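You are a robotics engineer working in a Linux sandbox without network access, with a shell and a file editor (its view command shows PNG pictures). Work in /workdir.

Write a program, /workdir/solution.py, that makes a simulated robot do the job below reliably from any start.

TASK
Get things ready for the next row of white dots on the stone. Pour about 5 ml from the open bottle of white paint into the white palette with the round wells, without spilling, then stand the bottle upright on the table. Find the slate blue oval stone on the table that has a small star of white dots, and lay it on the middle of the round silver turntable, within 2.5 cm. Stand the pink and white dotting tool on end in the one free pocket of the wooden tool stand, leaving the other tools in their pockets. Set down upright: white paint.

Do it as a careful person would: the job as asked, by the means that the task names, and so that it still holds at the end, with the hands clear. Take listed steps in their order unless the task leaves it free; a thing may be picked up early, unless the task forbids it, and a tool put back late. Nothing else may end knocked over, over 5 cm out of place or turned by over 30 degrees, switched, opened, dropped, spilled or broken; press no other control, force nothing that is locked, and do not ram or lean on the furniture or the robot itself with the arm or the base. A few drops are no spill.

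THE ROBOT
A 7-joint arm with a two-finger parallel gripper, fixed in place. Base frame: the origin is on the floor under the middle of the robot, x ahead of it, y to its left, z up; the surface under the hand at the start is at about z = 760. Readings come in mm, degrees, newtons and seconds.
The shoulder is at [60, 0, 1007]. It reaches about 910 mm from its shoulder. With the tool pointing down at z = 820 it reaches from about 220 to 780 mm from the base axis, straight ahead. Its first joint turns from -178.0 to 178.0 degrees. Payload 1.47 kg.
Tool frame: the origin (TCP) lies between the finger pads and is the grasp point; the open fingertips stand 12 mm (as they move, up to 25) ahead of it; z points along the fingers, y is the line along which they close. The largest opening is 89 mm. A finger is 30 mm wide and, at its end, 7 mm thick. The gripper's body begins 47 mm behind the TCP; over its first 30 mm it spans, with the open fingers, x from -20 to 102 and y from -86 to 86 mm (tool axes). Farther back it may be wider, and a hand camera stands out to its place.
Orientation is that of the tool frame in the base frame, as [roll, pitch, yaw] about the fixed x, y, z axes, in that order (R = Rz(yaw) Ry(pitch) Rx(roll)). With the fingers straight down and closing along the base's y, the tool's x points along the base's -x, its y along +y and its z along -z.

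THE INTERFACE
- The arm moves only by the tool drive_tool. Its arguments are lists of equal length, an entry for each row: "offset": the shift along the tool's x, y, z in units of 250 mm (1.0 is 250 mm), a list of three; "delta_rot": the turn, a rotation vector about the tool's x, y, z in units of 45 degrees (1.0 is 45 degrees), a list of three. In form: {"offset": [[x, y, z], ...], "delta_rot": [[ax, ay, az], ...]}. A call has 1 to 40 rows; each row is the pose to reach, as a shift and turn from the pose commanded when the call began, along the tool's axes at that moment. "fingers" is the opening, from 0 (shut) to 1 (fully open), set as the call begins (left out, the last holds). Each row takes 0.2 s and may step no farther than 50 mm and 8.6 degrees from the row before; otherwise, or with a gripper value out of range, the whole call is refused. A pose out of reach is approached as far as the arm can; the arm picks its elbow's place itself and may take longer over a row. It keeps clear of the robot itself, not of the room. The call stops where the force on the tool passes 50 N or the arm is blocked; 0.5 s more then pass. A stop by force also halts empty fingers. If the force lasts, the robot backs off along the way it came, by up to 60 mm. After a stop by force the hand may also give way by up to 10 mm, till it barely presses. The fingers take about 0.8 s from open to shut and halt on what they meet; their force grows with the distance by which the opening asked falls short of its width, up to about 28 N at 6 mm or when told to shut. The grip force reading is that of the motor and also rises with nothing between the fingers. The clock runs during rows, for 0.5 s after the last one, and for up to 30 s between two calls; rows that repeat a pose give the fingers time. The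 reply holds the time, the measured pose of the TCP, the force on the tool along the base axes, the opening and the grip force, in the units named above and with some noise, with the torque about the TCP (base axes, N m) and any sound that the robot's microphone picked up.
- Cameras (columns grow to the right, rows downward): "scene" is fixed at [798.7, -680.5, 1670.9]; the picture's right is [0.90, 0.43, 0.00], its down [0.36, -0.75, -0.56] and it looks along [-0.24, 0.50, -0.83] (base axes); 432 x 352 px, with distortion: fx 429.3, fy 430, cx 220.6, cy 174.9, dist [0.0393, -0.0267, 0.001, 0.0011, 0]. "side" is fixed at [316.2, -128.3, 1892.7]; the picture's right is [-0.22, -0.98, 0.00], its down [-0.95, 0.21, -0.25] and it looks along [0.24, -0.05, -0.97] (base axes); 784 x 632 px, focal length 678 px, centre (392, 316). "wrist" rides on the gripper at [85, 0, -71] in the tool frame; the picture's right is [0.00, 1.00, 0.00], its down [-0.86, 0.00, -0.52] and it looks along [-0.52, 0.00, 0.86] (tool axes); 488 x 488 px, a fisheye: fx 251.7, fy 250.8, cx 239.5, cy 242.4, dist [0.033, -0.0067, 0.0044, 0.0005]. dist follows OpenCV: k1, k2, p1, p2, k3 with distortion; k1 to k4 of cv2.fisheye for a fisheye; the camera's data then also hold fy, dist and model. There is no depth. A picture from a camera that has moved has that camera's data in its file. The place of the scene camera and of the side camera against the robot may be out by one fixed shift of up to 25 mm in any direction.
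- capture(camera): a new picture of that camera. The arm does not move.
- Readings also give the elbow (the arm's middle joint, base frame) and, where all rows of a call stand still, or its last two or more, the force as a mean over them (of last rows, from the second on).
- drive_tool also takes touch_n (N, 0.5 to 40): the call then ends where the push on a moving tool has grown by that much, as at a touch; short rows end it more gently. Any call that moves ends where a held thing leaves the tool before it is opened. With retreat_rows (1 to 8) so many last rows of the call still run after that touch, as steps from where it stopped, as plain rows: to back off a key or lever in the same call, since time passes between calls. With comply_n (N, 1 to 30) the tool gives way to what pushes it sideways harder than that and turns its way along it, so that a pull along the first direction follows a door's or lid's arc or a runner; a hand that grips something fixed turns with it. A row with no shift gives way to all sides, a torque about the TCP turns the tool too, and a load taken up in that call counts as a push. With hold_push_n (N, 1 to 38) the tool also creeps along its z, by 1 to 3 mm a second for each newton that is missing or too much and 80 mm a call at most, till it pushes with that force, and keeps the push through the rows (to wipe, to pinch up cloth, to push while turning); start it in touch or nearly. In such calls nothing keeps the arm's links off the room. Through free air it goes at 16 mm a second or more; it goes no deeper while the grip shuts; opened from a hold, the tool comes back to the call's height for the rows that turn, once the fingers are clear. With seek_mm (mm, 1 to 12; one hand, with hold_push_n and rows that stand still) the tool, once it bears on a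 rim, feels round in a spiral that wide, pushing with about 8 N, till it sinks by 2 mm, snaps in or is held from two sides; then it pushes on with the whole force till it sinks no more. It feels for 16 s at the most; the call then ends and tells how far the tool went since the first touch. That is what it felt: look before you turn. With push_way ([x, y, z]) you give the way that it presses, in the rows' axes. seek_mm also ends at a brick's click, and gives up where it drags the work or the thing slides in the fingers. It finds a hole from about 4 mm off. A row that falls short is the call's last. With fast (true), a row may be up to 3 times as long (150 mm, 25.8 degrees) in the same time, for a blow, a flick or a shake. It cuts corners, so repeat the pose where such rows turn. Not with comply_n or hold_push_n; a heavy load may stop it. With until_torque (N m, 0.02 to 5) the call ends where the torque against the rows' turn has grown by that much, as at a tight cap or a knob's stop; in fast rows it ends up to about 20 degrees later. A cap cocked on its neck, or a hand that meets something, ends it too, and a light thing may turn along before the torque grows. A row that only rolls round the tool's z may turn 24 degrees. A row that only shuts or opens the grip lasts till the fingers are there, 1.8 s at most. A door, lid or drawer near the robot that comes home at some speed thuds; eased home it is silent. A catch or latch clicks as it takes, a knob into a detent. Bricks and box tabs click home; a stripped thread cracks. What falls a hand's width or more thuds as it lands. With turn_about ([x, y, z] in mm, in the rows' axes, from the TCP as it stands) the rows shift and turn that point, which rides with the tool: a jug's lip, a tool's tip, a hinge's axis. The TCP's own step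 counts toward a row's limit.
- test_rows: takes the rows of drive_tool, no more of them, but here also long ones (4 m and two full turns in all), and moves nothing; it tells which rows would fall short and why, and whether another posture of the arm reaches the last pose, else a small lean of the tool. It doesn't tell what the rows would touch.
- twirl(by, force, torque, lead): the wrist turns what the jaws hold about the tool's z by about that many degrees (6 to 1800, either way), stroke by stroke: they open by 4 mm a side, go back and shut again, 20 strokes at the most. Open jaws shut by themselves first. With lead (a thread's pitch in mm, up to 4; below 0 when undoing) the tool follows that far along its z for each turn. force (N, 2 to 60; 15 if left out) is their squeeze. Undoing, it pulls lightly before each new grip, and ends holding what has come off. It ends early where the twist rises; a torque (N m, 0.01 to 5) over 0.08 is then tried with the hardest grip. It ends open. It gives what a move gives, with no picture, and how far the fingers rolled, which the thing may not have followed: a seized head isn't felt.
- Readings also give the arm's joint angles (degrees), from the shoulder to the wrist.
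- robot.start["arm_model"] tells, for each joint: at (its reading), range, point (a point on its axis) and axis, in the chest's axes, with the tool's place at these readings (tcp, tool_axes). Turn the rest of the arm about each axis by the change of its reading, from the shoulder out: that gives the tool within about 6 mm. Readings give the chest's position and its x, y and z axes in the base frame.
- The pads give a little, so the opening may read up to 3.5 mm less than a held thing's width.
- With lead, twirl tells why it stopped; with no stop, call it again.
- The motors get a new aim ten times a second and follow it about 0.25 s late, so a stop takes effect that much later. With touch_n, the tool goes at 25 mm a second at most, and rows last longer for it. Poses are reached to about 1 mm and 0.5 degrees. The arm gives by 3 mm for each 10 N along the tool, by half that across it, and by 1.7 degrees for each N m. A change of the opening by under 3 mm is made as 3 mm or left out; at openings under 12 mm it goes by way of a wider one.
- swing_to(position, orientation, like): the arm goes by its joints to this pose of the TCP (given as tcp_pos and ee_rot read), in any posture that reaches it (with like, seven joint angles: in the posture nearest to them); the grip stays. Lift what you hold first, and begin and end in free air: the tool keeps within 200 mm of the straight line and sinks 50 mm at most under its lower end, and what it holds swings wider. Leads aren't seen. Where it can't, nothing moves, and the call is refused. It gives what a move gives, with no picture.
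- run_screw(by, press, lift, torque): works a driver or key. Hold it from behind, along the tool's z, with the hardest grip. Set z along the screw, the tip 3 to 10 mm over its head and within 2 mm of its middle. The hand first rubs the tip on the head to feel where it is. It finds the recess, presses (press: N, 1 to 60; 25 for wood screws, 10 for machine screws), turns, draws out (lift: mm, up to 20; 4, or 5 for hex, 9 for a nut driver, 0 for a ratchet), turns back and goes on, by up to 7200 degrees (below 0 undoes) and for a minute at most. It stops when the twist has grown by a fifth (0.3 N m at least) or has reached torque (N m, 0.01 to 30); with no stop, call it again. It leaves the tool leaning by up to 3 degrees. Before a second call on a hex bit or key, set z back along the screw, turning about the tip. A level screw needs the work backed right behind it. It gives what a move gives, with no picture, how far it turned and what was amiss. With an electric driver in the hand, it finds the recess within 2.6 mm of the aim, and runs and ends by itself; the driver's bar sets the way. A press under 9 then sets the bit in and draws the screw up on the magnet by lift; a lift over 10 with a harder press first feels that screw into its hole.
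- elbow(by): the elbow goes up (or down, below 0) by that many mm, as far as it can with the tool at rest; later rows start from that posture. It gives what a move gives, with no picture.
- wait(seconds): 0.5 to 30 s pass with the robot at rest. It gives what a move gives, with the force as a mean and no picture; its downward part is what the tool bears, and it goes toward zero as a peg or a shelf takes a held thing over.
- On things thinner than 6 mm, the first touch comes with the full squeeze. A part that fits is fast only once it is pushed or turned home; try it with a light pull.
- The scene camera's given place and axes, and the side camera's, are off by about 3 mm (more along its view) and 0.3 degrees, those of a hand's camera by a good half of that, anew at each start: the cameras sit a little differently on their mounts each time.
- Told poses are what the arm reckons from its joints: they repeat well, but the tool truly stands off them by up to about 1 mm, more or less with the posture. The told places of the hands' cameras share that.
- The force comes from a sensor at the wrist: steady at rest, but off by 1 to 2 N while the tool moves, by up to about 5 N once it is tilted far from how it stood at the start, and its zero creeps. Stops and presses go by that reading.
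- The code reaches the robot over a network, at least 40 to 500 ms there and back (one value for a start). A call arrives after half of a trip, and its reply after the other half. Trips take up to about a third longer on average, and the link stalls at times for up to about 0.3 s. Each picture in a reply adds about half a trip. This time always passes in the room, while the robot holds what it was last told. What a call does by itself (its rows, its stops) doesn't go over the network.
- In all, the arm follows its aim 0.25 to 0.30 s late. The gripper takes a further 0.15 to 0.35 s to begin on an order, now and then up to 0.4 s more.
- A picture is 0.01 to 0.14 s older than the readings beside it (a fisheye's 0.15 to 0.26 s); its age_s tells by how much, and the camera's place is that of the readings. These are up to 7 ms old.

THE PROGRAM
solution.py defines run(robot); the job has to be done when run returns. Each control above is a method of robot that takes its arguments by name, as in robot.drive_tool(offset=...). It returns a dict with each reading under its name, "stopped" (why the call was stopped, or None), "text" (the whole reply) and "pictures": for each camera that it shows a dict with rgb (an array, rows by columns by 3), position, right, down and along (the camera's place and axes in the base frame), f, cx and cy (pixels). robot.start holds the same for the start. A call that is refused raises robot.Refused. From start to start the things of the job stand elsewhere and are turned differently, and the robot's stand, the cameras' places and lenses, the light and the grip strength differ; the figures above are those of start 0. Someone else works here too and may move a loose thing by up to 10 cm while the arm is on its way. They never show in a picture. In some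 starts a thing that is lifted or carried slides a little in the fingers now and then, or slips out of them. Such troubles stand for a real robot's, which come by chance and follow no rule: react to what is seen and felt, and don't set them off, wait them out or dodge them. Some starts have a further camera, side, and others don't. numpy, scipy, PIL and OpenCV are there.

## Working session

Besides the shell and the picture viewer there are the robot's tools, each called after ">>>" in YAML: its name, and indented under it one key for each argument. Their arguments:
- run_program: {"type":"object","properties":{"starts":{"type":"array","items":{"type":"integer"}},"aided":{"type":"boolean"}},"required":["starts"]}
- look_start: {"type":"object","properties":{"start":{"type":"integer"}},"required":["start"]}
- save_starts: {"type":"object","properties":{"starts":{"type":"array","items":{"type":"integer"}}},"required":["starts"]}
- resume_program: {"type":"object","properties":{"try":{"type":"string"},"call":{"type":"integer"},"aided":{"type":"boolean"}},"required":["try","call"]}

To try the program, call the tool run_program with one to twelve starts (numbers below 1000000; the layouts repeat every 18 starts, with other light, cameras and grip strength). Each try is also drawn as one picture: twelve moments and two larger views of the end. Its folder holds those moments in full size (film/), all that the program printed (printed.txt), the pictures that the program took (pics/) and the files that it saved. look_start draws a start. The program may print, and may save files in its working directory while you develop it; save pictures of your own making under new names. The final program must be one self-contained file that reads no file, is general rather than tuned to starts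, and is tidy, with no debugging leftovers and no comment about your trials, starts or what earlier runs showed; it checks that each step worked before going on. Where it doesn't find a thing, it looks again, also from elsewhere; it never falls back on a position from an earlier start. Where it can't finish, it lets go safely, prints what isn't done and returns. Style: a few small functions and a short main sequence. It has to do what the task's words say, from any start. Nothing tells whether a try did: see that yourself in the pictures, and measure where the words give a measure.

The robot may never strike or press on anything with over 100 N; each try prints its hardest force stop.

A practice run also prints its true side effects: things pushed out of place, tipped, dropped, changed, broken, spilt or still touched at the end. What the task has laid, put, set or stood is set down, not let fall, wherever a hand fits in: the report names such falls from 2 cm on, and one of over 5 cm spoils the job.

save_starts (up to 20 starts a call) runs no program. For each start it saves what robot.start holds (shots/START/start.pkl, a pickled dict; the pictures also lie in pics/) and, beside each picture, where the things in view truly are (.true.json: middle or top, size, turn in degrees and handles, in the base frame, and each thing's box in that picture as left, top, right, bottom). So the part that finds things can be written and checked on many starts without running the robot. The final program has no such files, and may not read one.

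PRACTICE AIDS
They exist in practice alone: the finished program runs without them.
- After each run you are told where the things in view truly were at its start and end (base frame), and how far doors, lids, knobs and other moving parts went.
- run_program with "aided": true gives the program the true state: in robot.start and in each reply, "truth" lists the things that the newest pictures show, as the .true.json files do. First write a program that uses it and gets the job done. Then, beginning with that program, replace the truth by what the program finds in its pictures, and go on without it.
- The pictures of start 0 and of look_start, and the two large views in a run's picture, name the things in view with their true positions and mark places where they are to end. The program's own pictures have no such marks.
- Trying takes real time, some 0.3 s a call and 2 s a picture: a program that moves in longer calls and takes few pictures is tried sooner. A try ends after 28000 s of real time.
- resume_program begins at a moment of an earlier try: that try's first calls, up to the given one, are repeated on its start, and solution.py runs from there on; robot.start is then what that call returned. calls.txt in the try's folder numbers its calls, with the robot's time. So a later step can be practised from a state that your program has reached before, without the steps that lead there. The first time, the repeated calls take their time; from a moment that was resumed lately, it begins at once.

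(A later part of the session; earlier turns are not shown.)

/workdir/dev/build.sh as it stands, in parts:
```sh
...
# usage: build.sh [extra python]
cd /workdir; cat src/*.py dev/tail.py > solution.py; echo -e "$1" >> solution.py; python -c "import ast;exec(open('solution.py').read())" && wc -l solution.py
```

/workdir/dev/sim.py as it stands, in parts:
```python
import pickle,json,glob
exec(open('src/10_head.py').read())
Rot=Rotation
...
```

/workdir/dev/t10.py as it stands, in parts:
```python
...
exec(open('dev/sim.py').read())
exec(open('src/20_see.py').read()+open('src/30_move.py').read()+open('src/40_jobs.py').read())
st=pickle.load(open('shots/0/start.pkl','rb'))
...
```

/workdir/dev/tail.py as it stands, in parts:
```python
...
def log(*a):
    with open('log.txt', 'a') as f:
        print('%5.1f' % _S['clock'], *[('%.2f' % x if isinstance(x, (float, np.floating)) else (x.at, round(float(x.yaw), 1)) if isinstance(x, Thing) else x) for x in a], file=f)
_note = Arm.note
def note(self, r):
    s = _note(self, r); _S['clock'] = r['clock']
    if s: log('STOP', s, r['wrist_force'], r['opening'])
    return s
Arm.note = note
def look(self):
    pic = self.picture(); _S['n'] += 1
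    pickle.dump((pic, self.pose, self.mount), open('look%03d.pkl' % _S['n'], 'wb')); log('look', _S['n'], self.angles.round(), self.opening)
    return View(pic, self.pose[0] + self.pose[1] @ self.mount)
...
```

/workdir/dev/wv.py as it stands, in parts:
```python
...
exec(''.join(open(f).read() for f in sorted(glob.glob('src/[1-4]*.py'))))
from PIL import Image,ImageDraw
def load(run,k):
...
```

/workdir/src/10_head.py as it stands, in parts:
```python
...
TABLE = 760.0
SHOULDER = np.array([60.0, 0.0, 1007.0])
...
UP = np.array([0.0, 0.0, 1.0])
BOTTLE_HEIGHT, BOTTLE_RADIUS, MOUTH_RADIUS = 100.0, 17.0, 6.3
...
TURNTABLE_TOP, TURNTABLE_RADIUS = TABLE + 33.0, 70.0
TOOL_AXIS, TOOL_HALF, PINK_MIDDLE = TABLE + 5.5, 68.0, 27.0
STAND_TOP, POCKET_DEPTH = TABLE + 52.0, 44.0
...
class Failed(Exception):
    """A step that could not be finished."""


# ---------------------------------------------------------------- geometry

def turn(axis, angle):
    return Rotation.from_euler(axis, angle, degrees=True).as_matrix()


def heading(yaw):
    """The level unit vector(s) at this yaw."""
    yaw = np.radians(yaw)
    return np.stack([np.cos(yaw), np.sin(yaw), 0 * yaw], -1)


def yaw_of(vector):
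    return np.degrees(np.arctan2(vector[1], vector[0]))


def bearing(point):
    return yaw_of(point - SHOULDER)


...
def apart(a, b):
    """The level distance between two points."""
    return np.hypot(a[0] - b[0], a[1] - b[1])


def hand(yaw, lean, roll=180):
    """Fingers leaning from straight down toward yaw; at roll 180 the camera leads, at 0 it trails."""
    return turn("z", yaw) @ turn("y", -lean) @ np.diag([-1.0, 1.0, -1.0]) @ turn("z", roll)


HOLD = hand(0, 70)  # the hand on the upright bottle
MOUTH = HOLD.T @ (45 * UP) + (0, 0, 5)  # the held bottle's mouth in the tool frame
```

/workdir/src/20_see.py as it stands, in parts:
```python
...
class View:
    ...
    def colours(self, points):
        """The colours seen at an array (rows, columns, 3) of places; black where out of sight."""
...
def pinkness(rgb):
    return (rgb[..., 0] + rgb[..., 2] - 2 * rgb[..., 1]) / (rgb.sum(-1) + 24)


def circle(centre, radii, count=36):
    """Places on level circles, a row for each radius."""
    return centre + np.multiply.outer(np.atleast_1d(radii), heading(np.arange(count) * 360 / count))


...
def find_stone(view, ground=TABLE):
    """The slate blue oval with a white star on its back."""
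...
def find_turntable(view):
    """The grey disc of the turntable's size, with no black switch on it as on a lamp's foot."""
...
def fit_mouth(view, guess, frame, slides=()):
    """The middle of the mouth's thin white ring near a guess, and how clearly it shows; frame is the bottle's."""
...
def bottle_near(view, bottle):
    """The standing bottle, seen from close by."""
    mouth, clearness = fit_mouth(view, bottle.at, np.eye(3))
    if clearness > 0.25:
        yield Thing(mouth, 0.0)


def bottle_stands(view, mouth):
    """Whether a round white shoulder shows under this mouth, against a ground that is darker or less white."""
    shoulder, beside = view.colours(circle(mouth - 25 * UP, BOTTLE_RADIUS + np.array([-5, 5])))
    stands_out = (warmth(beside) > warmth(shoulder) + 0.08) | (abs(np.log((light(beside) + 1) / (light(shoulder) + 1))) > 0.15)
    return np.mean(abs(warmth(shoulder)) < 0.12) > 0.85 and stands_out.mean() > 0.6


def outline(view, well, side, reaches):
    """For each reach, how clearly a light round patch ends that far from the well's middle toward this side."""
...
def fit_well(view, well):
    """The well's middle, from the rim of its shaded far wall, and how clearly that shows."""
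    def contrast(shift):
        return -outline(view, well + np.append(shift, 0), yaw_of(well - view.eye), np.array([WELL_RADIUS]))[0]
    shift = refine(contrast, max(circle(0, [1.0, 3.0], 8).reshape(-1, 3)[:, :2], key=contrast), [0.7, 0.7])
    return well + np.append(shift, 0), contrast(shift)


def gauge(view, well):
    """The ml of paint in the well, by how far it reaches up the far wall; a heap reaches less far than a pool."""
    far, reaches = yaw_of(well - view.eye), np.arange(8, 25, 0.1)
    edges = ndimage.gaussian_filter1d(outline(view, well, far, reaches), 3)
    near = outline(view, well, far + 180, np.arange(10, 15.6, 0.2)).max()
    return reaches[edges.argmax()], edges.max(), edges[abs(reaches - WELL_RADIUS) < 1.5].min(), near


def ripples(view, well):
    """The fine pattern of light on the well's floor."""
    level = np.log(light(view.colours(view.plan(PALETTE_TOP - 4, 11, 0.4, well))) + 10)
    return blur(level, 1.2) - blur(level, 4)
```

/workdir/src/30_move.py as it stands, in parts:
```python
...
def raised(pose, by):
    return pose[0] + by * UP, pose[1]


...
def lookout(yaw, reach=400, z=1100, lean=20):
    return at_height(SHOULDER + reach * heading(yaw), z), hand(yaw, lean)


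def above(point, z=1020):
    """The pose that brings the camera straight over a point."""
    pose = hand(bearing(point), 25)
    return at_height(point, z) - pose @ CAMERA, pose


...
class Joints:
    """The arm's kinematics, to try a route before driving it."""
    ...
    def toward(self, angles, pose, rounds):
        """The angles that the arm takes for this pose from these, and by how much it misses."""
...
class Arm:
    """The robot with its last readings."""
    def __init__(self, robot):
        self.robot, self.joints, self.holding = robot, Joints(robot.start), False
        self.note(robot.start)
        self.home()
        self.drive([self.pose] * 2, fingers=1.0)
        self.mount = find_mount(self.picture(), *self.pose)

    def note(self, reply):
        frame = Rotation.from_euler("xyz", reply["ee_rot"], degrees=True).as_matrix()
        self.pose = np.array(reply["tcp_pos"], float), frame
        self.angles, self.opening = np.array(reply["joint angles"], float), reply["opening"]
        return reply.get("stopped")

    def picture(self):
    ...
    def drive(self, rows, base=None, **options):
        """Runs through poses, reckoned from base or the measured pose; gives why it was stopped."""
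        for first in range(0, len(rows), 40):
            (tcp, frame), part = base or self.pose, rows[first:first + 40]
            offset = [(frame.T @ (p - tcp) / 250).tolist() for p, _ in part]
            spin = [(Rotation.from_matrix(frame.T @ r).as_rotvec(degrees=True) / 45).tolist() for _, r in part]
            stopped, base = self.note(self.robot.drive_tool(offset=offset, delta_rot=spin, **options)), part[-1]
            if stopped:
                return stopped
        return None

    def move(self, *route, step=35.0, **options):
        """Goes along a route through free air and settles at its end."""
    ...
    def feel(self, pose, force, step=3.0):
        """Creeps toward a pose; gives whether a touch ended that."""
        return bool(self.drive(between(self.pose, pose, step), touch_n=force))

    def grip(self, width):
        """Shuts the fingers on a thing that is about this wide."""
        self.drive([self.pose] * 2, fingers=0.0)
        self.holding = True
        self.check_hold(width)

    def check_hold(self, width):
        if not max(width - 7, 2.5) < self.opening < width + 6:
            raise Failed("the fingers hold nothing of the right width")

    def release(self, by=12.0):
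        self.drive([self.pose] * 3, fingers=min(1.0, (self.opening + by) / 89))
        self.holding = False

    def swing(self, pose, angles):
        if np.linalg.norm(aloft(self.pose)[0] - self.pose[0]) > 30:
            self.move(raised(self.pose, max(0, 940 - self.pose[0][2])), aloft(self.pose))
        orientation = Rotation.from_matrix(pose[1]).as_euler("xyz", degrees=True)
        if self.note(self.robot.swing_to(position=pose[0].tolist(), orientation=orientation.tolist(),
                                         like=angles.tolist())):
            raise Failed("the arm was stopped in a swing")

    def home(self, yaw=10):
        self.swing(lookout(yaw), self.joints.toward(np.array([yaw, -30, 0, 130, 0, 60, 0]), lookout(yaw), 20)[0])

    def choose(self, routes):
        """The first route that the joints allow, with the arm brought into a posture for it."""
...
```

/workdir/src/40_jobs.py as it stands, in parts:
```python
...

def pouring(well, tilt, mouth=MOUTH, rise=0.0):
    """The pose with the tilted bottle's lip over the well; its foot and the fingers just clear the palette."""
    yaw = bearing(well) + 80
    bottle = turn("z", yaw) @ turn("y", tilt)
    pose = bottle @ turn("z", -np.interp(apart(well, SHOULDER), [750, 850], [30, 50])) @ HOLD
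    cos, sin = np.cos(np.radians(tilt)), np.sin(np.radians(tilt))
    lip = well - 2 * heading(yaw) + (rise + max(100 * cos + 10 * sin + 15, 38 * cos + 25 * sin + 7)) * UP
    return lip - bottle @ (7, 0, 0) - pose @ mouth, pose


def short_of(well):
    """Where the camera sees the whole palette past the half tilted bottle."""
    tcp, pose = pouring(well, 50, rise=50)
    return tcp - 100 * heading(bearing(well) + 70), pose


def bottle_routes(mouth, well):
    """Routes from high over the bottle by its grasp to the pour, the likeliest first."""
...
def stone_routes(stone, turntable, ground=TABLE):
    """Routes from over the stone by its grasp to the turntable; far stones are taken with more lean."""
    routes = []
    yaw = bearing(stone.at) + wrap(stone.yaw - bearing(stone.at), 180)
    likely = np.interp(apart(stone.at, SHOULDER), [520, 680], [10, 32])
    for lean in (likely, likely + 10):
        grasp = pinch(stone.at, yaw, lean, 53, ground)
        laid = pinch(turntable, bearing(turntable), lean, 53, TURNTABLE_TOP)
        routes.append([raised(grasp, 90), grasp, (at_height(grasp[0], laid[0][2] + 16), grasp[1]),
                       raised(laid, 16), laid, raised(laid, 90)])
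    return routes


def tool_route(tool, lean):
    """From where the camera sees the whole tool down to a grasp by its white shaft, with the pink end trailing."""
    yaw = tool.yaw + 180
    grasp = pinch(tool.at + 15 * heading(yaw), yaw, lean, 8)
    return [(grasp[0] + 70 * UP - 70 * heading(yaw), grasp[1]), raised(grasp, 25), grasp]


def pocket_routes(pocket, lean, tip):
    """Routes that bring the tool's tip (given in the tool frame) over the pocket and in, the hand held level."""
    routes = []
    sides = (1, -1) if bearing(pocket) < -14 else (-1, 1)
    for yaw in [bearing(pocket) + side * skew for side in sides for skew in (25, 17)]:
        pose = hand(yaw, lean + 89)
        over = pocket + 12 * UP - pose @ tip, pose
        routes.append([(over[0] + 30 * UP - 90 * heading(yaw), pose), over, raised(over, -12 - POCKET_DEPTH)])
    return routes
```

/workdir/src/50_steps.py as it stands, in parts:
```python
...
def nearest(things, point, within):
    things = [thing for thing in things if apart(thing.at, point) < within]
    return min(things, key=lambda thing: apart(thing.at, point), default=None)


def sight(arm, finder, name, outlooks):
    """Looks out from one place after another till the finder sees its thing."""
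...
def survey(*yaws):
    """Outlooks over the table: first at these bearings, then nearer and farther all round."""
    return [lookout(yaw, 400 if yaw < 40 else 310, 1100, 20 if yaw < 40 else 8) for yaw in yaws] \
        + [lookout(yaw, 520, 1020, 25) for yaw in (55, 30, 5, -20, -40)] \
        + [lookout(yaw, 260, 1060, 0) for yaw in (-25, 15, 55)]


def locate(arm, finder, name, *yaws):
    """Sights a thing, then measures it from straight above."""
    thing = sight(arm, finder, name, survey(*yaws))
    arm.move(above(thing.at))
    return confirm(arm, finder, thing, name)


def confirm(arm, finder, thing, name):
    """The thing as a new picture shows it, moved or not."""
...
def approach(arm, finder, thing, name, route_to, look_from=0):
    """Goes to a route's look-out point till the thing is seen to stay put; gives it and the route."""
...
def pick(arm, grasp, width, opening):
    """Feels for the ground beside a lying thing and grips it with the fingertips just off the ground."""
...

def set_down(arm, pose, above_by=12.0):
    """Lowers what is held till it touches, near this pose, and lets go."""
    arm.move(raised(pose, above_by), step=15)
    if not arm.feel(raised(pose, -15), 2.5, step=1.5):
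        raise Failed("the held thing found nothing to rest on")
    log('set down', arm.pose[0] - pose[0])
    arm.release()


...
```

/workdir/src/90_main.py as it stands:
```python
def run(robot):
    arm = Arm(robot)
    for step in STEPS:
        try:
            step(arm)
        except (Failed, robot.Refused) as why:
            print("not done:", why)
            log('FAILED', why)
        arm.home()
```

View /workdir/v/m.png

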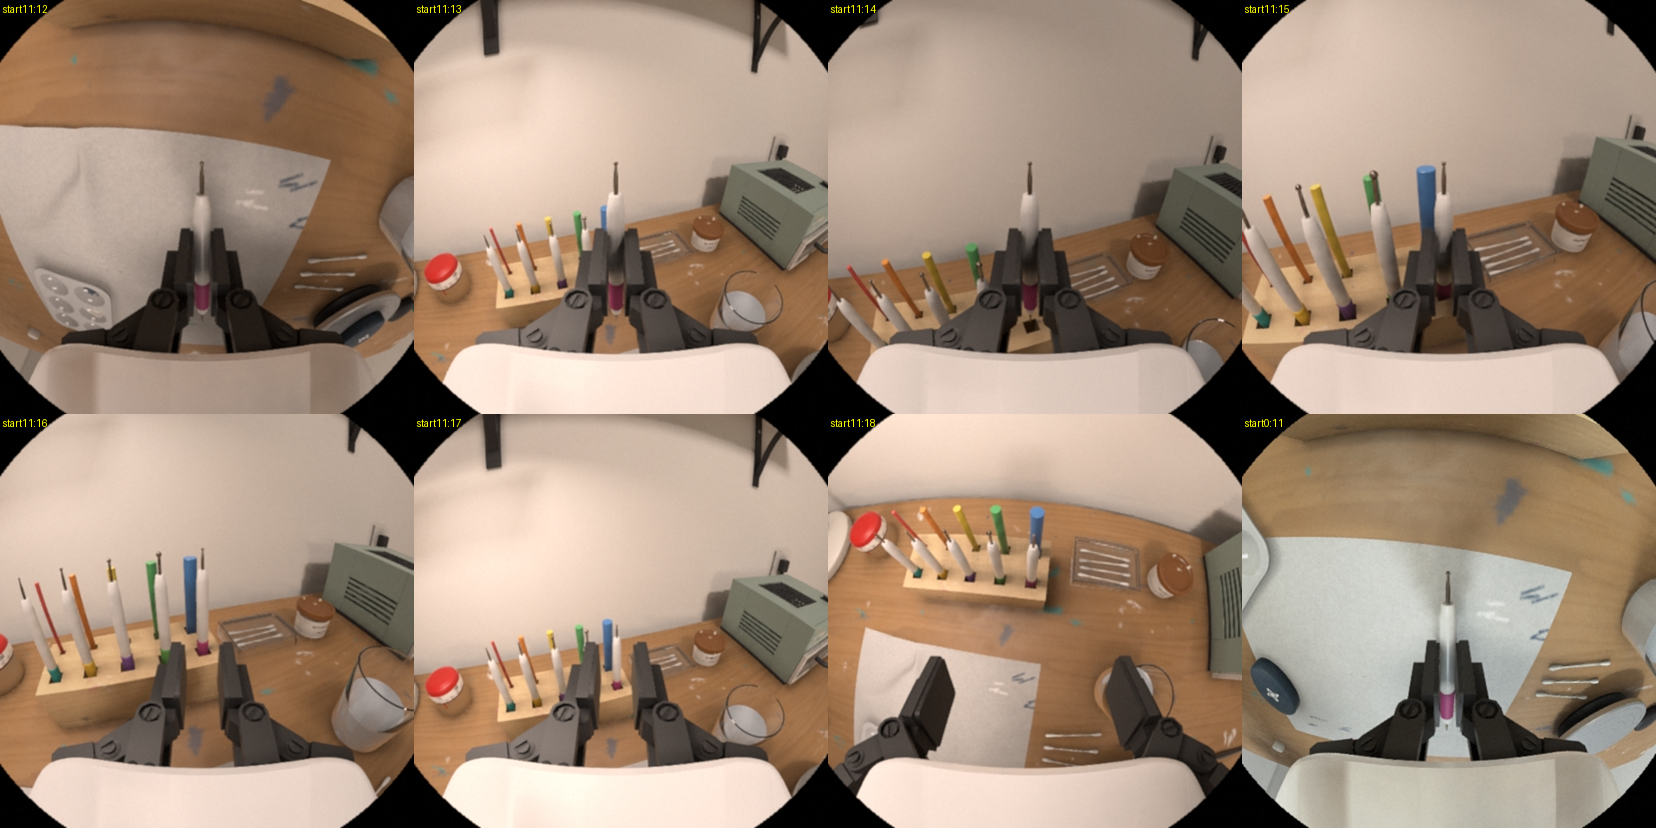

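```bash
cd /workdir; mkdir -p old; cp -r src old/src_a; python - <<'E'
import re
def sub(f,a,b):
    s=open(f).read(); assert s.count(a)==1,(f,a,s.count(a)); open(f,'w').write(s.replace(a,b))
s=open('src/20_see.py').read()
s=s[:s.index('def gauge')]+'''def gauge(view, well):
    """The ml of paint in the well, by how far it reaches up the far wall; None where that doesn't show."""
    far, reaches = yaw_of(well - view.eye), np.arange(8, 25, 0.1)
    edges = ndimage.gaussian_filter1d(outline(view, well, far, reaches), 3)
    reach = reaches[edges.argmax()]
    as_pool = np.interp(reach, [10.5, 14, 15.7, 17.8, 21.5], [0, 2.3, 4, 4.8, 7])
    as_heap = np.interp(reach, [10.5, 11, 13.3, 15.1, 17], [0, 2.3, 3.7, 5.5, 7])
    near_edge = outline(view, well, far + 180, np.arange(10, 15.6, 0.2)).max()  # only a heap has one
    log('gauge', reach, edges.max(), near_edge)
    return np.interp(near_edge, [0.55, 0.7], [as_pool, as_heap]) if edges.max() > 0.5 else None


def pink_at(view, point):
    """Whether the tool's pink grip shows at this point."""
    return np.mean(pinkness(view.colours(circle(point, np.arange(1.0, 7.0)))) > 0.15) > 0.25

'''
open('src/20_see.py','w').write(s)
sub('src/10_head.py','''    """A step that could not be finished."""
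''','''    """A step that could not be finished."""


class Beyond(Failed):
    """A failure that another try would not mend."""
''')
f='src/30_move.py'
sub(f,'self.robot, self.joints, self.holding = robot, Joints(robot.start), False','self.robot, self.joints = robot, Joints(robot.start)\n        self.source = None  # the pose that sets the held thing back; None with an empty hand')
sub(f,'''        return reply.get("stopped")
''','''
    def call(self, control, **arguments):
        """Runs one of the robot's controls; gives why it was stopped."""
        try:
            reply = control(**arguments)
        except self.robot.Refused as why:
            raise Failed(f"a move was refused: {why}") from why
        self.note(reply)
        if self.source and (self.opening < 2.5 or "left the tool" in (reply["stopped"] or "")):
            self.source = None
            raise Failed("the fingers have lost their hold")
        return reply["stopped"]
''')
sub(f,'self.note(self.robot.drive_tool(offset=offset, delta_rot=spin, **options)), part[-1]','self.call(self.robot.drive_tool, offset=offset, delta_rot=spin, **options), part[-1]')
sub(f,'''        self.holding = True
        self.check_hold(width)

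    def check_hold(self, width):
        if not max(width - 7, 2.5) < self.opening < width + 6:
            raise Failed("the fingers hold nothing of the right width")

    def release(self, by=12.0):
        self.drive([self.pose] * 3, fingers=min(1.0, (self.opening + by) / 89))
        self.holding = False
''','''        if not max(width - 7, 2.5) < self.opening < width + 6:
            self.release()
            raise Failed("the fingers hold nothing of the right width")
        self.source = self.pose

    def release(self, by=12.0):
        self.source = None
        self.drive([self.pose] * 3, fingers=min(1.0, (self.opening + by) / 89))
''')
sub(f,'''        if self.note(self.robot.swing_to(position=pose[0].tolist(), orientation=orientation.tolist(),
                                         like=angles.tolist())):''','''        if self.call(self.robot.swing_to, position=pose[0].tolist(), orientation=orientation.tolist(),
                     like=angles.tolist()):''')
sub(f,'''    def home(self, yaw=10):
        self.swing(lookout(yaw), self.joints.toward(np.array([yaw, -30, 0, 130, 0, 60, 0]), lookout(yaw), 20)[0])
''','''    def home(self):
        """Brings the open hand high over the table, with the elbow up."""
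        self.swing(lookout(10), self.joints.toward(np.array([10, -30, 0, 130, 0, 60, 0]), lookout(10), 20)[0])
        self.drive([self.pose] * 2, fingers=1.0)
''')
sub(f,'''        self.home()
        self.drive([self.pose] * 2, fingers=1.0)
''','''        self.home()
''')
f='src/40_jobs.py'
sub(f,'''def pouring(well''','''def hold_of(mouth):
    """The hand's turn on the upright bottle, whose mouth lies at this place in the tool frame."""
    return hand(0, np.clip(np.degrees(np.arctan2(mouth[0], 5 - mouth[2])), 55, 73))


def pouring(well''')
sub(f,'[30, 50])) @ HOLD','[30, 50])) @ hold_of(mouth)')
sub(f,'''def short_of(well):''','''def short_of(well, mouth=MOUTH):''')
sub(f,'pouring(well, 50, rise=50)','pouring(well, 50, mouth, 50)')
sub(f,'''laid[0][2] + 16), grasp[1]),
                       raised(laid, 16), laid''','''laid[0][2] + 22), grasp[1]),
                       raised(laid, 22), laid''')
s=open('src/50_steps.py').read()
s=s[:s.index('def set_down')]+'''def set_down(arm, pose):
    """Lowers what is held till it touches, near this pose, and lets go."""
    arm.move(raised(pose, 20), step=15)
    if not arm.feel(raised(pose, -15), 2.5, step=1.5):
        raise Failed("the held thing found nothing to rest on")
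    log('set down', arm.pose[0] - pose[0])
    arm.release()


def put_back(arm):
    """Sets the held thing down where it was taken from and lifts the hand off it."""
    over, source = arm.choose([[raised(arm.source, 110), arm.source]])
    arm.move(raised(arm.pose, max(0, over[0][2] - arm.pose[0][2])), over, step=25)
    set_down(arm, source)
    arm.move(raised(source, 90), step=20)


# ---------------------------------------------------------------- the paint

def take_bottle(arm, well):
    """Finds the bottle and lifts it; gives the place where its mouth stood."""
    seen = sight(arm, find_bottle, "bottle", survey(45, 15, 65))
    bottle, route = approach(arm, lambda view: bottle_near(view, seen), seen, "bottle",
                             lambda thing: arm.choose(bottle_routes(thing.at, well)), look_from=1)
    grasp = route[2]
    arm.move(raised(grasp, 70), fingers=0.72)
    if arm.feel(grasp, 4, step=5):
        raise Failed("the fingers met something beside the bottle")
    arm.grip(2 * BOTTLE_RADIUS)
    arm.move(raised(grasp, 110), step=20)
    return bottle.at


def held_mouth(arm, mouth, stood):
    """The mouth's place in the tool frame, seen anew where it shows; the way back to where it stood follows it."""
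    tcp, pose = arm.pose
    seen, clearness = fit_mouth(arm.look(), tcp + pose @ mouth, pose @ hold_of(mouth).T, range(-15, 7, 3))
    log('mouth', HOLD @ (pose.T @ (seen - tcp) - MOUTH), clearness)
    if clearness > 0.75:
        mouth = pose.T @ (seen - tcp)
        upright = turn("z", yaw_of(arm.source[1][:, 2])) @ hold_of(mouth)
        arm.source = stood - upright @ mouth, upright
    return mouth


def dose(arm, well, mouth):
    """Tilts the bottle over the well in small steps, resting while the paint runs, till about 5 ml are in."""
    tilt, poured, rims = 72.0, 0.0, []
    aim = pouring(well, tilt, mouth)
    arm.move(aim, step=15)
    try:
        while tilt < 106:
            view = arm.look()
            if poured < 2:
                rim, clearness = fit_well(view, well)
                log('rim', rim - well, clearness)
                if clearness < 0.3 or apart(rim, well) > 7:
                    raise Failed("the well is not under the bottle's lip")
                rims.append(rim)
            before, seen = poured, gauge(view, np.median(rims[-9:], 0))
            if seen is not None and max(seen, poured) < 3.3:
                poured = seen
            elif poured > 1.5 or seen:  # a nearly full well shows little of what is added
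                poured = np.clip(seen or 0, poured + 0.3, poured + 2.5)
            log('tilt', tilt, 'poured', poured)
            if poured > 4.3:
                return
            if poured < before + 0.5:
                tilt += np.interp(tilt, [72, 80], [1.2, 0.45])
            base, aim = aim, pouring(well, tilt, mouth)
            if arm.drive([aim] * 3, base):
                raise Failed("the pour was stopped")
        raise Beyond("no more paint comes out of the bottle")
    finally:
        if arm.source:
            arm.move(pouring(well, tilt - 10, mouth), pouring(well, 55, mouth, 50), step=25)


def pour_paint(arm):
    well = locate(arm, find_palette, "palette", 10, 35, -15)
    stood = take_bottle(arm, well.at)
    mouth = held_mouth(arm, MOUTH, stood)
    well, _ = approach(arm, find_palette, well, "palette", lambda thing: [short_of(thing.at, mouth)])
    arm.move(pouring(well.at, 55, mouth, 40))
    mouth = held_mouth(arm, mouth, stood)
    dose(arm, well.at, mouth)
    try:
        arm.move(raised(arm.source, 110), step=25)
        held_mouth(arm, mouth, stood)
        put_back(arm)
        if not bottle_stands(arm.look(), stood):
            raise Failed("the bottle does not stand upright")
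    except Failed as why:
        raise Beyond(f"the paint is poured, but {why}") from why


# ---------------------------------------------------------------- the stone

def lay_stone(arm):
    turntable = locate(arm, find_turntable, "turntable", -20, -45, 5)
    stone = locate(arm, find_stone, "stone", 10, 35, -15)
    ground = TURNTABLE_TOP if apart(stone.at, turntable.at) < TURNTABLE_RADIUS else TABLE
    stone, route = approach(arm, lambda view: find_stone(view, ground), stone, "stone",
                            lambda thing: arm.choose(stone_routes(thing, turntable.at, ground)))
    pick(arm, route[1], 53, 68)
    arm.move(*route[2:4], step=25)
    set_down(arm, route[4])
    arm.move(route[5], above(turntable.at))
    view = arm.look()
    turntable = nearest(find_turntable(view), turntable.at, 150) or turntable
    log(turntable, list(find_stone(view, TURNTABLE_TOP)))
    if nearest(find_stone(view, TURNTABLE_TOP), turntable.at, 15) is None:
        raise Failed("the stone is not on the middle of the turntable")


# ---------------------------------------------------------------- the dotting tool

def locate_pocket(arm, yaw):
    """Sights the free pocket, then measures it from close in front."""
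    outlooks = [lookout(yaw + skew, 700, 930, 40) for skew in (-6, -20, 8, 22, -34)]
    pocket = sight(arm, find_pocket, "free pocket", outlooks)
    arm.move(lookout(bearing(pocket.at), apart(pocket.at, SHOULDER) - 95, 925, 40))
    return confirm(arm, find_pocket, pocket, "free pocket")


def take_tool(arm, tool):
    """Lifts the tool by its white shaft; gives the hand's lean and the pink end's tip in the tool frame."""
    arm.move(above(tool.at))
    tool = confirm(arm, find_tool, tool, "tool")
    lean = 0 if arm.reaches(tool_route(tool, 0)) else 4
    tool, route = approach(arm, find_tool, tool, "tool", lambda thing: arm.choose([tool_route(thing, lean)]))
    pick(arm, route[2], 8, 19)
    tip = arm.pose[1].T @ (tool.at + TOOL_HALF * heading(tool.yaw) - arm.pose[0])
    arm.move(raised(arm.pose, 30), step=15)
    return lean, tip


def insert(arm, over):
    """Lowers the tool's tip into the pocket, trying a little to each side where it meets the stand's top."""
    ahead = yaw_of(over[1][:, 2])
    for distance, way in ((0, 0), (6, 180), (6, 0), (5, 90), (5, -90), (12, 180), (12, 0)):
        start = over[0] + distance * heading(ahead + way), over[1]
        arm.move(start, step=15)
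        touched = arm.feel(raised(start, -20 - POCKET_DEPTH - 15), 3, step=2.0)
        log('probe', distance, way, touched, arm.pose[0] - start[0])
        arm.look()
        if touched and arm.pose[0][2] < start[0][2] - 20 - POCKET_DEPTH / 2:
            return
        arm.move(start, step=15)
    raise Failed("the tool does not find the pocket")


def stand_tool(arm):
    tool = sight(arm, find_tool, "tool", survey(-5, 20, -30))
    pocket = locate_pocket(arm, bearing(tool.at))
    lean, tip = take_tool(arm, tool)
    arm.look()
    near, over, _ = arm.choose(pocket_routes(pocket.at, lean, tip))
    arm.move(near, over, step=20)
    arm.look()
    insert(arm, over)
    arm.release(9)
    arm.move((arm.pose[0] - 60 * arm.pose[1][:, 2], arm.pose[1]), step=15)
    standing = pink_at(arm.look(), pocket.at + 5 * UP)
    arm.move(near)
    if not standing:
        raise Failed("the tool does not stand in the pocket")

'''
open('src/50_steps.py','w').write(s)
sub('src/40_jobs.py','pocket + 12 * UP - pose @ tip','pocket + 20 * UP - pose @ tip')
sub('src/40_jobs.py','raised(over, -12 - POCKET_DEPTH)','raised(over, -20 - POCKET_DEPTH)')
sub('src/40_jobs.py','over[0] + 30 * UP - 90','over[0] + 22 * UP - 90')
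open('src/90_main.py','w').write('''
# ---------------------------------------------------------------- the job

def clear(arm):
    """Ends with the hand empty and out of the way."""
    try:
        if arm.source:
            put_back(arm)
    except Failed:
        if arm.source:
            raise
    arm.home()


def attempt(arm, step, what):
    """Tries a step up to four times, each time from a fresh look at the table."""
    trouble = None
    for _ in range(4):
        try:
            step(arm)
            trouble = None
        except Failed as why:
            log('FAILED', why)
            trouble = why
        clear(arm)
        if trouble is None or isinstance(trouble, Beyond):
            break
    if trouble:
        print(f"Not done: {what} ({trouble}).")


def run(robot):
    try:
        arm = Arm(robot)
        for step in STEPS:
            attempt(arm, step, step.__name__)
    except Failed as why:
        print(f"Stopped with the rest of the job not done: {why}.")

''')
sub('dev/tail.py',"s = _note(self, r); _S['clock'] = r['clock']","_note(self, r); s = r.get('stopped'); _S['clock'] = r['clock']")
sub('dev/tail.py',"log('STOP', s, r","log('STOP', s[:70], r")
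sub('dev/tail.py',"    return s\n","")
for f in ['dev/wv.py']:
    sub(f,"from PIL","log=lambda *a:None\nfrom PIL")
E
dev/build.sh "STEPS=[lay_stone,stand_tool]"
```

```text
893 solution.py
```

>>> run_program:
  starts: [0,1,2,3,4,6]
  aided: true

```text
start 0: the program ran to its end; ended at 105 s after 58 calls; force stops 0; side effects: none; picture: runs/026_start0/film.png
truly, at the start (base frame, mm): white paint bottle middle [279.0, 112.0, 810.0], turned 57.0 degrees; paint palette middle [766.0, -8.0, 766.0], turned 37.0 degrees; craft table top [620.0, -150.0, 760.0], turned -90.0 degrees; slate blue oval stone middle [622.0, -18.0, 770.0], turned -87.0 degrees; turntable top top [580.0, -420.0, 793.0], turned -90.0 degrees; pink and white dotting tool middle [703.0, -206.0, 766.0], turned 4.0 degrees; free tool stand pocket top [862.0, -258.0, 768.0], turned -90.0 degrees; paint bottle cap middle [410.0, 100.0, 767.0], turned -90.0 degrees; paper towel middle [638.0, -138.0, 760.0], its own corners [[507.0, 10.0, 760.0], [489.0, -269.0, 760.0], [769.0, -287.0, 760.0], [786.0, -7.0, 760.0]], 100% lying open; blue paint pot middle [610.0, 100.0, 774.0], turned -90.0 degrees
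truly, at the end (base frame, mm): white paint bottle middle [279.0, 112.0, 810.0], turned 57.0 degrees; paint palette middle [766.0, -8.0, 766.0], turned 37.0 degrees; craft table top [620.0, -150.0, 760.0], turned -90.0 degrees; slate blue oval stone middle [580.0, -421.0, 802.0], turned -133.0 degrees; turntable top top [580.0, -420.0, 793.0], turned -92.0 degrees; pink and white dotting tool middle [864.0, -258.0, 836.0], turned 4.0 degrees; free tool stand pocket top [862.0, -258.0, 768.0], turned -90.0 degrees; paint bottle cap middle [410.0, 100.0, 767.0], turned -90.0 degrees; small mixing cup middle [545.0, 195.0, 780.0], turned -90.0 degrees; blue paint pot middle [610.0, 100.0, 774.0], turned -90.0 degrees; pink pot lid middle [650.0, 185.0, 784.0], turned -90.0 degrees; paint bottle cap middle [750.0, 140.0, 856.0], turned -105.0 degrees; pink paint pot middle [650.0, 185.0, 773.0], turned -90.0 degrees; bare oval cement stone middle [550.0, 310.0, 769.0], turned -102.0 degrees; wooden stirring stick middle [603.0, 270.0, 761.0], turned -94.0 degrees; teal pot lid middle [665.0, 260.0, 784.0], turned -90.0 degrees
truly, parts that move: work lamp head turns from -40 (shut) to 40 (open) degrees: -0 at the start, -0 to -0 on the way, -0 at the end; turntable plate turns from 0 (shut) to 360 (open) degrees: -0 at the start, -1.8 to -0 on the way, -1.8 at the end; swab box lid turns from 0 (shut) to 115 (open) degrees: -0 at the start, -0 to -0 on the way, -0 at the end

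start 1: the program ran to its end; ended at 79 s after 45 calls; force stops 0; side effects: dotting tool is still touched; picture: runs/026_start1/film.png
truly, at the start (base frame, mm): white paint bottle middle [426.0, 222.0, 810.0], turned 106.0 degrees; paint palette middle [799.0, 203.0, 767.0], turned -121.0 degrees; craft table top [670.0, 100.0, 760.0], turned -90.0 degrees; slate blue oval stone middle [568.0, 198.0, 770.0], turned -87.0 degrees; turntable top top [630.0, -170.0, 793.0], turned -90.0 degrees; pink and white dotting tool middle [753.0, 44.0, 766.0], turned 4.0 degrees; free tool stand pocket top [912.0, -8.0, 768.0], turned -90.0 degrees; turntable plate middle [630.0, -170.0, 788.0], turned to -0.0 degrees (shut 0.0, open 360.0); painting turntable middle [630.0, -170.0, 770.0], turned -90.0 degrees; black round stone middle [600.0, -330.0, 770.0], turned -82.0 degrees; teal oval stone middle [595.0, -430.0, 769.0], turned -10.0 degrees; cotton swab middle [691.0, -85.0, 762.0], turned -100.0 degrees; varnish brush middle [675.0, -400.0, 765.0], turned 91.0 degrees; cotton swab middle [713.0, -85.0, 762.0], turned -93.0 degrees; cotton swab middle [735.0, -85.0, 762.0], turned -86.0 degrees; rinsing water cup middle [800.0, -135.0, 798.0], turned -90.0 degrees
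truly, at the end (base frame, mm): white paint bottle middle [426.0, 222.0, 810.0], turned 106.0 degrees; paint palette middle [799.0, 203.0, 767.0], turned -121.0 degrees; craft table top [670.0, 100.0, 760.0], turned -90.0 degrees; slate blue oval stone middle [629.0, -170.0, 802.0], turned -106.0 degrees; turntable top top [630.0, -170.0, 793.0], turned -89.0 degrees; pink and white dotting tool middle [751.0, 47.0, 896.0], turned 4.0 degrees; free tool stand pocket top [912.0, -8.0, 768.0], turned -90.0 degrees; purple and white dotting tool middle [914.0, 58.0, 836.0], turned -43.0 degrees; green and white dotting tool middle [914.0, 24.0, 836.0], turned -43.0 degrees; yellow and white dotting tool middle [914.0, 92.0, 836.0], turned -43.0 degrees; paper towel middle [688.0, 111.0, 760.0], its own corners [[557.0, 259.0, 760.0], [540.0, -20.0, 760.0], [820.0, -37.0, 760.0], [836.0, 243.0, 760.0]], 100% lying open; teal and white dotting tool middle [914.0, 126.0, 836.0], turned -47.0 degrees; yellow dotting rod middle [948.0, 60.0, 828.0], turned -90.0 degrees; green dotting rod middle [948.0, 26.0, 828.0], turned -90.0 degrees; cotton swab middle [735.0, -85.0, 762.0], turned -86.0 degrees; orange dotting rod middle [948.0, 94.0, 828.0], turned -90.0 degrees
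truly, parts that move: turntable plate turns from 0 (shut) to 360 (open) degrees: -0 at the start, -0 to 0.6 on the way, 0.6 at the end
Stopped with the rest of the job not done: it is out of the arm's reach.

start 2: the program ran to its end; ended at 120 s after 58 calls; force stops 0; side effects: none; picture: runs/026_start2/film.png
truly, at the start (base frame, mm): white paint bottle middle [261.0, 107.0, 810.0], turned 114.0 degrees; paint palette middle [711.0, 56.0, 767.0], turned -167.0 degrees; craft table top [620.0, -50.0, 760.0], turned -90.0 degrees; slate blue oval stone middle [511.0, -38.0, 770.0], turned -87.0 degrees; turntable top top [580.0, -320.0, 793.0], turned -90.0 degrees; pink and white dotting tool middle [703.0, -106.0, 766.0], turned 4.0 degrees; free tool stand pocket top [862.0, -158.0, 768.0], turned -90.0 degrees; turntable plate middle [580.0, -320.0, 788.0], turned to -0.0 degrees (shut 0.0, open 360.0); painting turntable middle [580.0, -320.0, 770.0], turned -90.0 degrees; black round stone middle [550.0, -480.0, 770.0], turned -82.0 degrees
truly, at the end (base frame, mm): white paint bottle middle [261.0, 107.0, 810.0], turned 114.0 degrees; paint palette middle [711.0, 56.0, 767.0], turned -167.0 degrees; craft table top [620.0, -50.0, 760.0], turned -90.0 degrees; slate blue oval stone middle [579.0, -319.0, 802.0], turned -116.0 degrees; turntable top top [580.0, -320.0, 793.0], turned -90.0 degrees; pink and white dotting tool middle [864.0, -160.0, 836.0], turned -23.0 degrees; free tool stand pocket top [862.0, -158.0, 768.0], turned -90.0 degrees; paint bottle cap middle [410.0, 200.0, 767.0], turned -90.0 degrees; blue paint pot middle [610.0, 200.0, 774.0], turned -90.0 degrees; paper towel middle [638.0,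 -38.0, 760.0], its own corners [[507.0, 110.0, 760.0], [490.0, -169.0, 760.0], [769.0, -186.0, 760.0], [786.0, 93.0, 760.0]], 100% lying open; small mixing cup middle [545.0, 295.0, 780.0], turned -90.0 degrees; work lamp head middle [860.0, -3.0, 1171.0], turned to -0.0 degrees (shut -40.0, open 40.0); paint bottle cap middle [750.0, 240.0, 856.0], turned -105.0 degrees; pink pot lid middle [650.0, 285.0, 784.0], turned -90.0 degrees; pink paint pot middle [650.0, 285.0, 773.0], turned -90.0 degrees
truly, parts that move: turntable plate turns from 0 (shut) to 360 (open) degrees: -0 at the start, -0 to 0.2 on the way, 0.2 at the end; work lamp head turns from -40 (shut) to 40 (open) degrees: -0 at the start, -0 to -0 on the way, -0 at the end

start 3: the program ran to its end; ended at 120 s after 58 calls; force stops 0; side effects: none; picture: runs/026_start3/film.png
truly, at the start (base frame, mm): white paint bottle middle [285.0, 415.0, 810.0], turned -149.0 degrees; paint palette middle [731.0, 325.0, 767.0], turned -131.0 degrees; craft table top [620.0, 200.0, 760.0], turned -90.0 degrees; slate blue oval stone middle [530.0, 88.0, 770.0], turned -87.0 degrees; turntable top top [580.0, -70.0, 793.0], turned -90.0 degrees; pink and white dotting tool middle [703.0, 144.0, 766.0], turned 4.0 degrees; free tool stand pocket top [862.0, 92.0, 768.0], turned -90.0 degrees; paint bottle cap middle [410.0, 450.0, 767.0], turned -90.0 degrees; paper towel middle [638.0, 212.0, 760.0], its own corners [[507.0, 360.0, 760.0], [490.0, 81.0, 760.0], [769.0, 63.0, 760.0], [787.0, 343.0, 760.0]], 100% lying open; blue paint pot middle [610.0, 450.0, 774.0], turned -90.0 degrees; small mixing cup middle [545.0, 545.0, 780.0], turned -90.0 degrees; pink pot lid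 middle [650.0, 535.0, 784.0], turned -90.0 degrees; pink paint pot middle [650.0, 535.0, 773.0], turned -90.0 degrees; paint bottle cap middle [750.0, 490.0, 856.0], turned -105.0 degrees; cotton swab middle [641.0, 15.0, 762.0], turned -100.0 degrees; cotton swab middle [663.0, 15.0, 762.0], turned -93.0 degrees
truly, at the end (base frame, mm): white paint bottle middle [285.0, 415.0, 810.0], turned -149.0 degrees; paint palette middle [730.0, 325.0, 767.0], turned -131.0 degrees; craft table top [620.0, 200.0, 760.0], turned -90.0 degrees; slate blue oval stone middle [581.0, -70.0, 802.0], turned -98.0 degrees; turntable top top [580.0, -70.0, 793.0], turned -90.0 degrees; pink and white dotting tool middle [864.0, 90.0, 836.0], turned -35.0 degrees; free tool stand pocket top [862.0, 92.0, 768.0], turned -90.0 degrees; turntable plate middle [580.0, -70.0, 788.0], turned to 0.3 degrees (shut 0.0, open 360.0); painting turntable middle [580.0, -70.0, 770.0], turned -90.0 degrees; cotton swab middle [641.0, 15.0, 762.0], turned -100.0 degrees; cotton swab middle [663.0, 15.0, 762.0], turned -93.0 degrees; paper towel middle [638.0, 212.0, 760.0], its own corners [[507.0, 360.0, 760.0], [490.0, 80.0, 760.0], [769.0, 63.0, 760.0], [786.0, 343.0, 760.0]], 100% lying open; cotton swab middle [685.0, 15.0, 762.0], turned -86.0 degrees; rinsing water cup middle [750.0, -35.0, 798.0], turned -90.0 degrees; work lamp head middle [860.0, 247.0, 1171.0], turned to -0.0 degrees (shut -40.0, open 40.0)
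truly, parts that move: turntable plate turns from 0 (shut) to 360 (open) degrees: -0 at the start, -0 to 0.5 on the way, 0.3 at the end; work lamp head turns from -40 (shut) to 40 (open) degrees: -0 at the start, -0 to -0 on the way, -0 at the end

start 4: the program ran to its end; ended at 105 s after 58 calls; force stops 0; side effects: none; picture: runs/026_start4/film.png
truly, at the start (base frame, mm): white paint bottle middle [335.0, 228.0, 810.0], turned -78.0 degrees; paint palette middle [725.0, 61.0, 767.0], turned 84.0 degrees; craft table top [620.0, -50.0, 760.0], turned -90.0 degrees; slate blue oval stone middle [531.0, -38.0, 770.0], turned -87.0 degrees; turntable top top [580.0, -320.0, 793.0], turned -90.0 degrees; pink and white dotting tool middle [703.0, -106.0, 766.0], turned 4.0 degrees; free tool stand pocket top [862.0, -158.0, 768.0], turned -90.0 degrees; paint bottle cap middle [410.0, 200.0, 767.0], turned -90.0 degrees; small mixing cup middle [545.0, 295.0, 780.0], turned -90.0 degrees; bare oval cement stone middle [550.0, 410.0, 769.0], turned -102.0 degrees; blue paint pot middle [610.0, 200.0, 774.0], turned -90.0 degrees; pink pot lid middle [650.0, 285.0, 784.0], turned -90.0 degrees; wooden stirring stick middle [603.0, 370.0, 761.0], turned -94.0 degrees; pink paint pot middle [650.0, 285.0, 773.0], turned -90.0 degrees; teal pot lid middle [665.0, 360.0, 784.0], turned -90.0 degrees; left table drawer middle [419.0, 330.0, 659.0], slid to 0.0 (shut 0.0, open 320.0)
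truly, at the end (base frame, mm): white paint bottle middle [335.0, 228.0, 810.0], turned -78.0 degrees; paint palette middle [725.0, 61.0, 767.0], turned 84.0 degrees; craft table top [620.0, -50.0, 760.0], turned -90.0 degrees; slate blue oval stone middle [581.0, -318.0, 802.0], turned -121.0 degrees; turntable top top [580.0, -320.0, 793.0], turned -90.0 degrees; pink and white dotting tool middle [864.0, -160.0, 836.0], turned -26.0 degrees; free tool stand pocket top [862.0, -158.0, 768.0], turned -90.0 degrees; paint bottle cap middle [410.0, 200.0, 767.0], turned -90.0 degrees; blue paint pot middle [610.0, 200.0, 774.0], turned -90.0 degrees; paper towel middle [638.0, -38.0, 760.0], its own corners [[507.0, 110.0, 760.0], [490.0, -169.0, 760.0], [769.0, -187.0, 760.0], [787.0, 93.0, 760.0]], 100% lying open; small mixing cup middle [545.0, 295.0, 780.0], turned -90.0 degrees; paint bottle cap middle [750.0, 240.0, 856.0], turned -105.0 degrees; work lamp head middle [860.0, -3.0, 1171.0], turned to -0.0 degrees (shut -40.0, open 40.0); pink pot lid middle [650.0, 285.0, 784.0], turned -90.0 degrees; pink paint pot middle [650.0, 285.0, 773.0], turned -90.0 degrees
truly, parts that move: left table drawer slides from 0 (shut) to 320 (open) mm: 0 at the start, 0 to 0 on the way, 0 at the end; work lamp head turns from -40 (shut) to 40 (open) degrees: -0 at the start, -0 to -0 on the way, -0 at the end; turntable plate turns from 0 (shut) to 360 (open) degrees: -0 at the start, -0.1 to -0 on the way, -0.1 at the end

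start 6: the program ran to its end; ended at 129 s after 58 calls; force stops 0; side effects: none; picture: runs/026_start6/film.png
truly, at the start (base frame, mm): white paint bottle middle [238.0, 85.0, 810.0], turned 101.0 degrees; paint palette middle [752.0, 202.0, 767.0], turned -69.0 degrees; craft table top [620.0, 100.0, 760.0], turned -90.0 degrees; slate blue oval stone middle [517.0, 194.0, 770.0], turned -87.0 degrees; turntable top top [580.0, -170.0, 793.0], turned -90.0 degrees; pink and white dotting tool middle [703.0, 44.0, 766.0], turned 4.0 degrees; free tool stand pocket top [862.0, -8.0, 768.0], turned -90.0 degrees; turntable plate middle [580.0, -170.0, 788.0], turned to -0.0 degrees (shut 0.0, open 360.0); paper towel middle [638.0, 112.0, 760.0], its own corners [[507.0, 260.0, 760.0], [489.0, -19.0, 760.0], [769.0, -37.0, 760.0], [787.0, 243.0, 760.0]], 100% lying open; painting turntable middle [580.0, -170.0, 770.0], turned -90.0 degrees; cotton swab middle [641.0, -85.0, 762.0], turned -100.0 degrees; cotton swab middle [663.0, -85.0, 762.0], turned -93.0 degrees; paint bottle cap middle [410.0, 350.0, 767.0], turned -90.0 degrees; cotton swab middle [685.0, -85.0, 762.0], turned -86.0 degrees
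truly, at the end (base frame, mm): white paint bottle middle [238.0, 85.0, 810.0], turned 101.0 degrees; paint palette middle [752.0, 202.0, 767.0], turned -69.0 degrees; craft table top [620.0, 100.0, 760.0], turned -90.0 degrees; slate blue oval stone middle [579.0, -170.0, 802.0], turned -108.0 degrees; turntable top top [580.0, -170.0, 793.0], turned -90.0 degrees; pink and white dotting tool middle [860.0, -6.0, 836.0], turned 121.0 degrees; free tool stand pocket top [862.0, -8.0, 768.0], turned -90.0 degrees; paper towel middle [638.0, 112.0, 760.0], its own corners [[507.0, 261.0, 760.0], [489.0, -19.0, 760.0], [769.0, -37.0, 760.0], [787.0, 243.0, 760.0]], 100% lying open; turntable plate middle [580.0, -170.0, 788.0], turned to 0.3 degrees (shut 0.0, open 360.0); cotton swab middle [641.0, -85.0, 762.0], turned -100.0 degrees; work lamp head middle [860.0, 147.0, 1171.0], turned to -0.0 degrees (shut -40.0, open 40.0); cotton swab middle [663.0, -85.0, 762.0], turned -93.0 degrees; painting turntable middle [580.0, -170.0, 770.0], turned -90.0 degrees; paint bottle cap middle [410.0, 350.0, 767.0], turned -90.0 degrees; cotton swab middle [685.0, -85.0, 762.0], turned -86.0 degrees
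truly, parts that move: turntable plate turns from 0 (shut) to 360 (open) degrees: -0 at the start, -0 to 0.3 on the way, 0.3 at the end; work lamp head turns from -40 (shut) to 40 (open) degrees: -0 at the start, -0 to -0 on the way, -0 at the end
```

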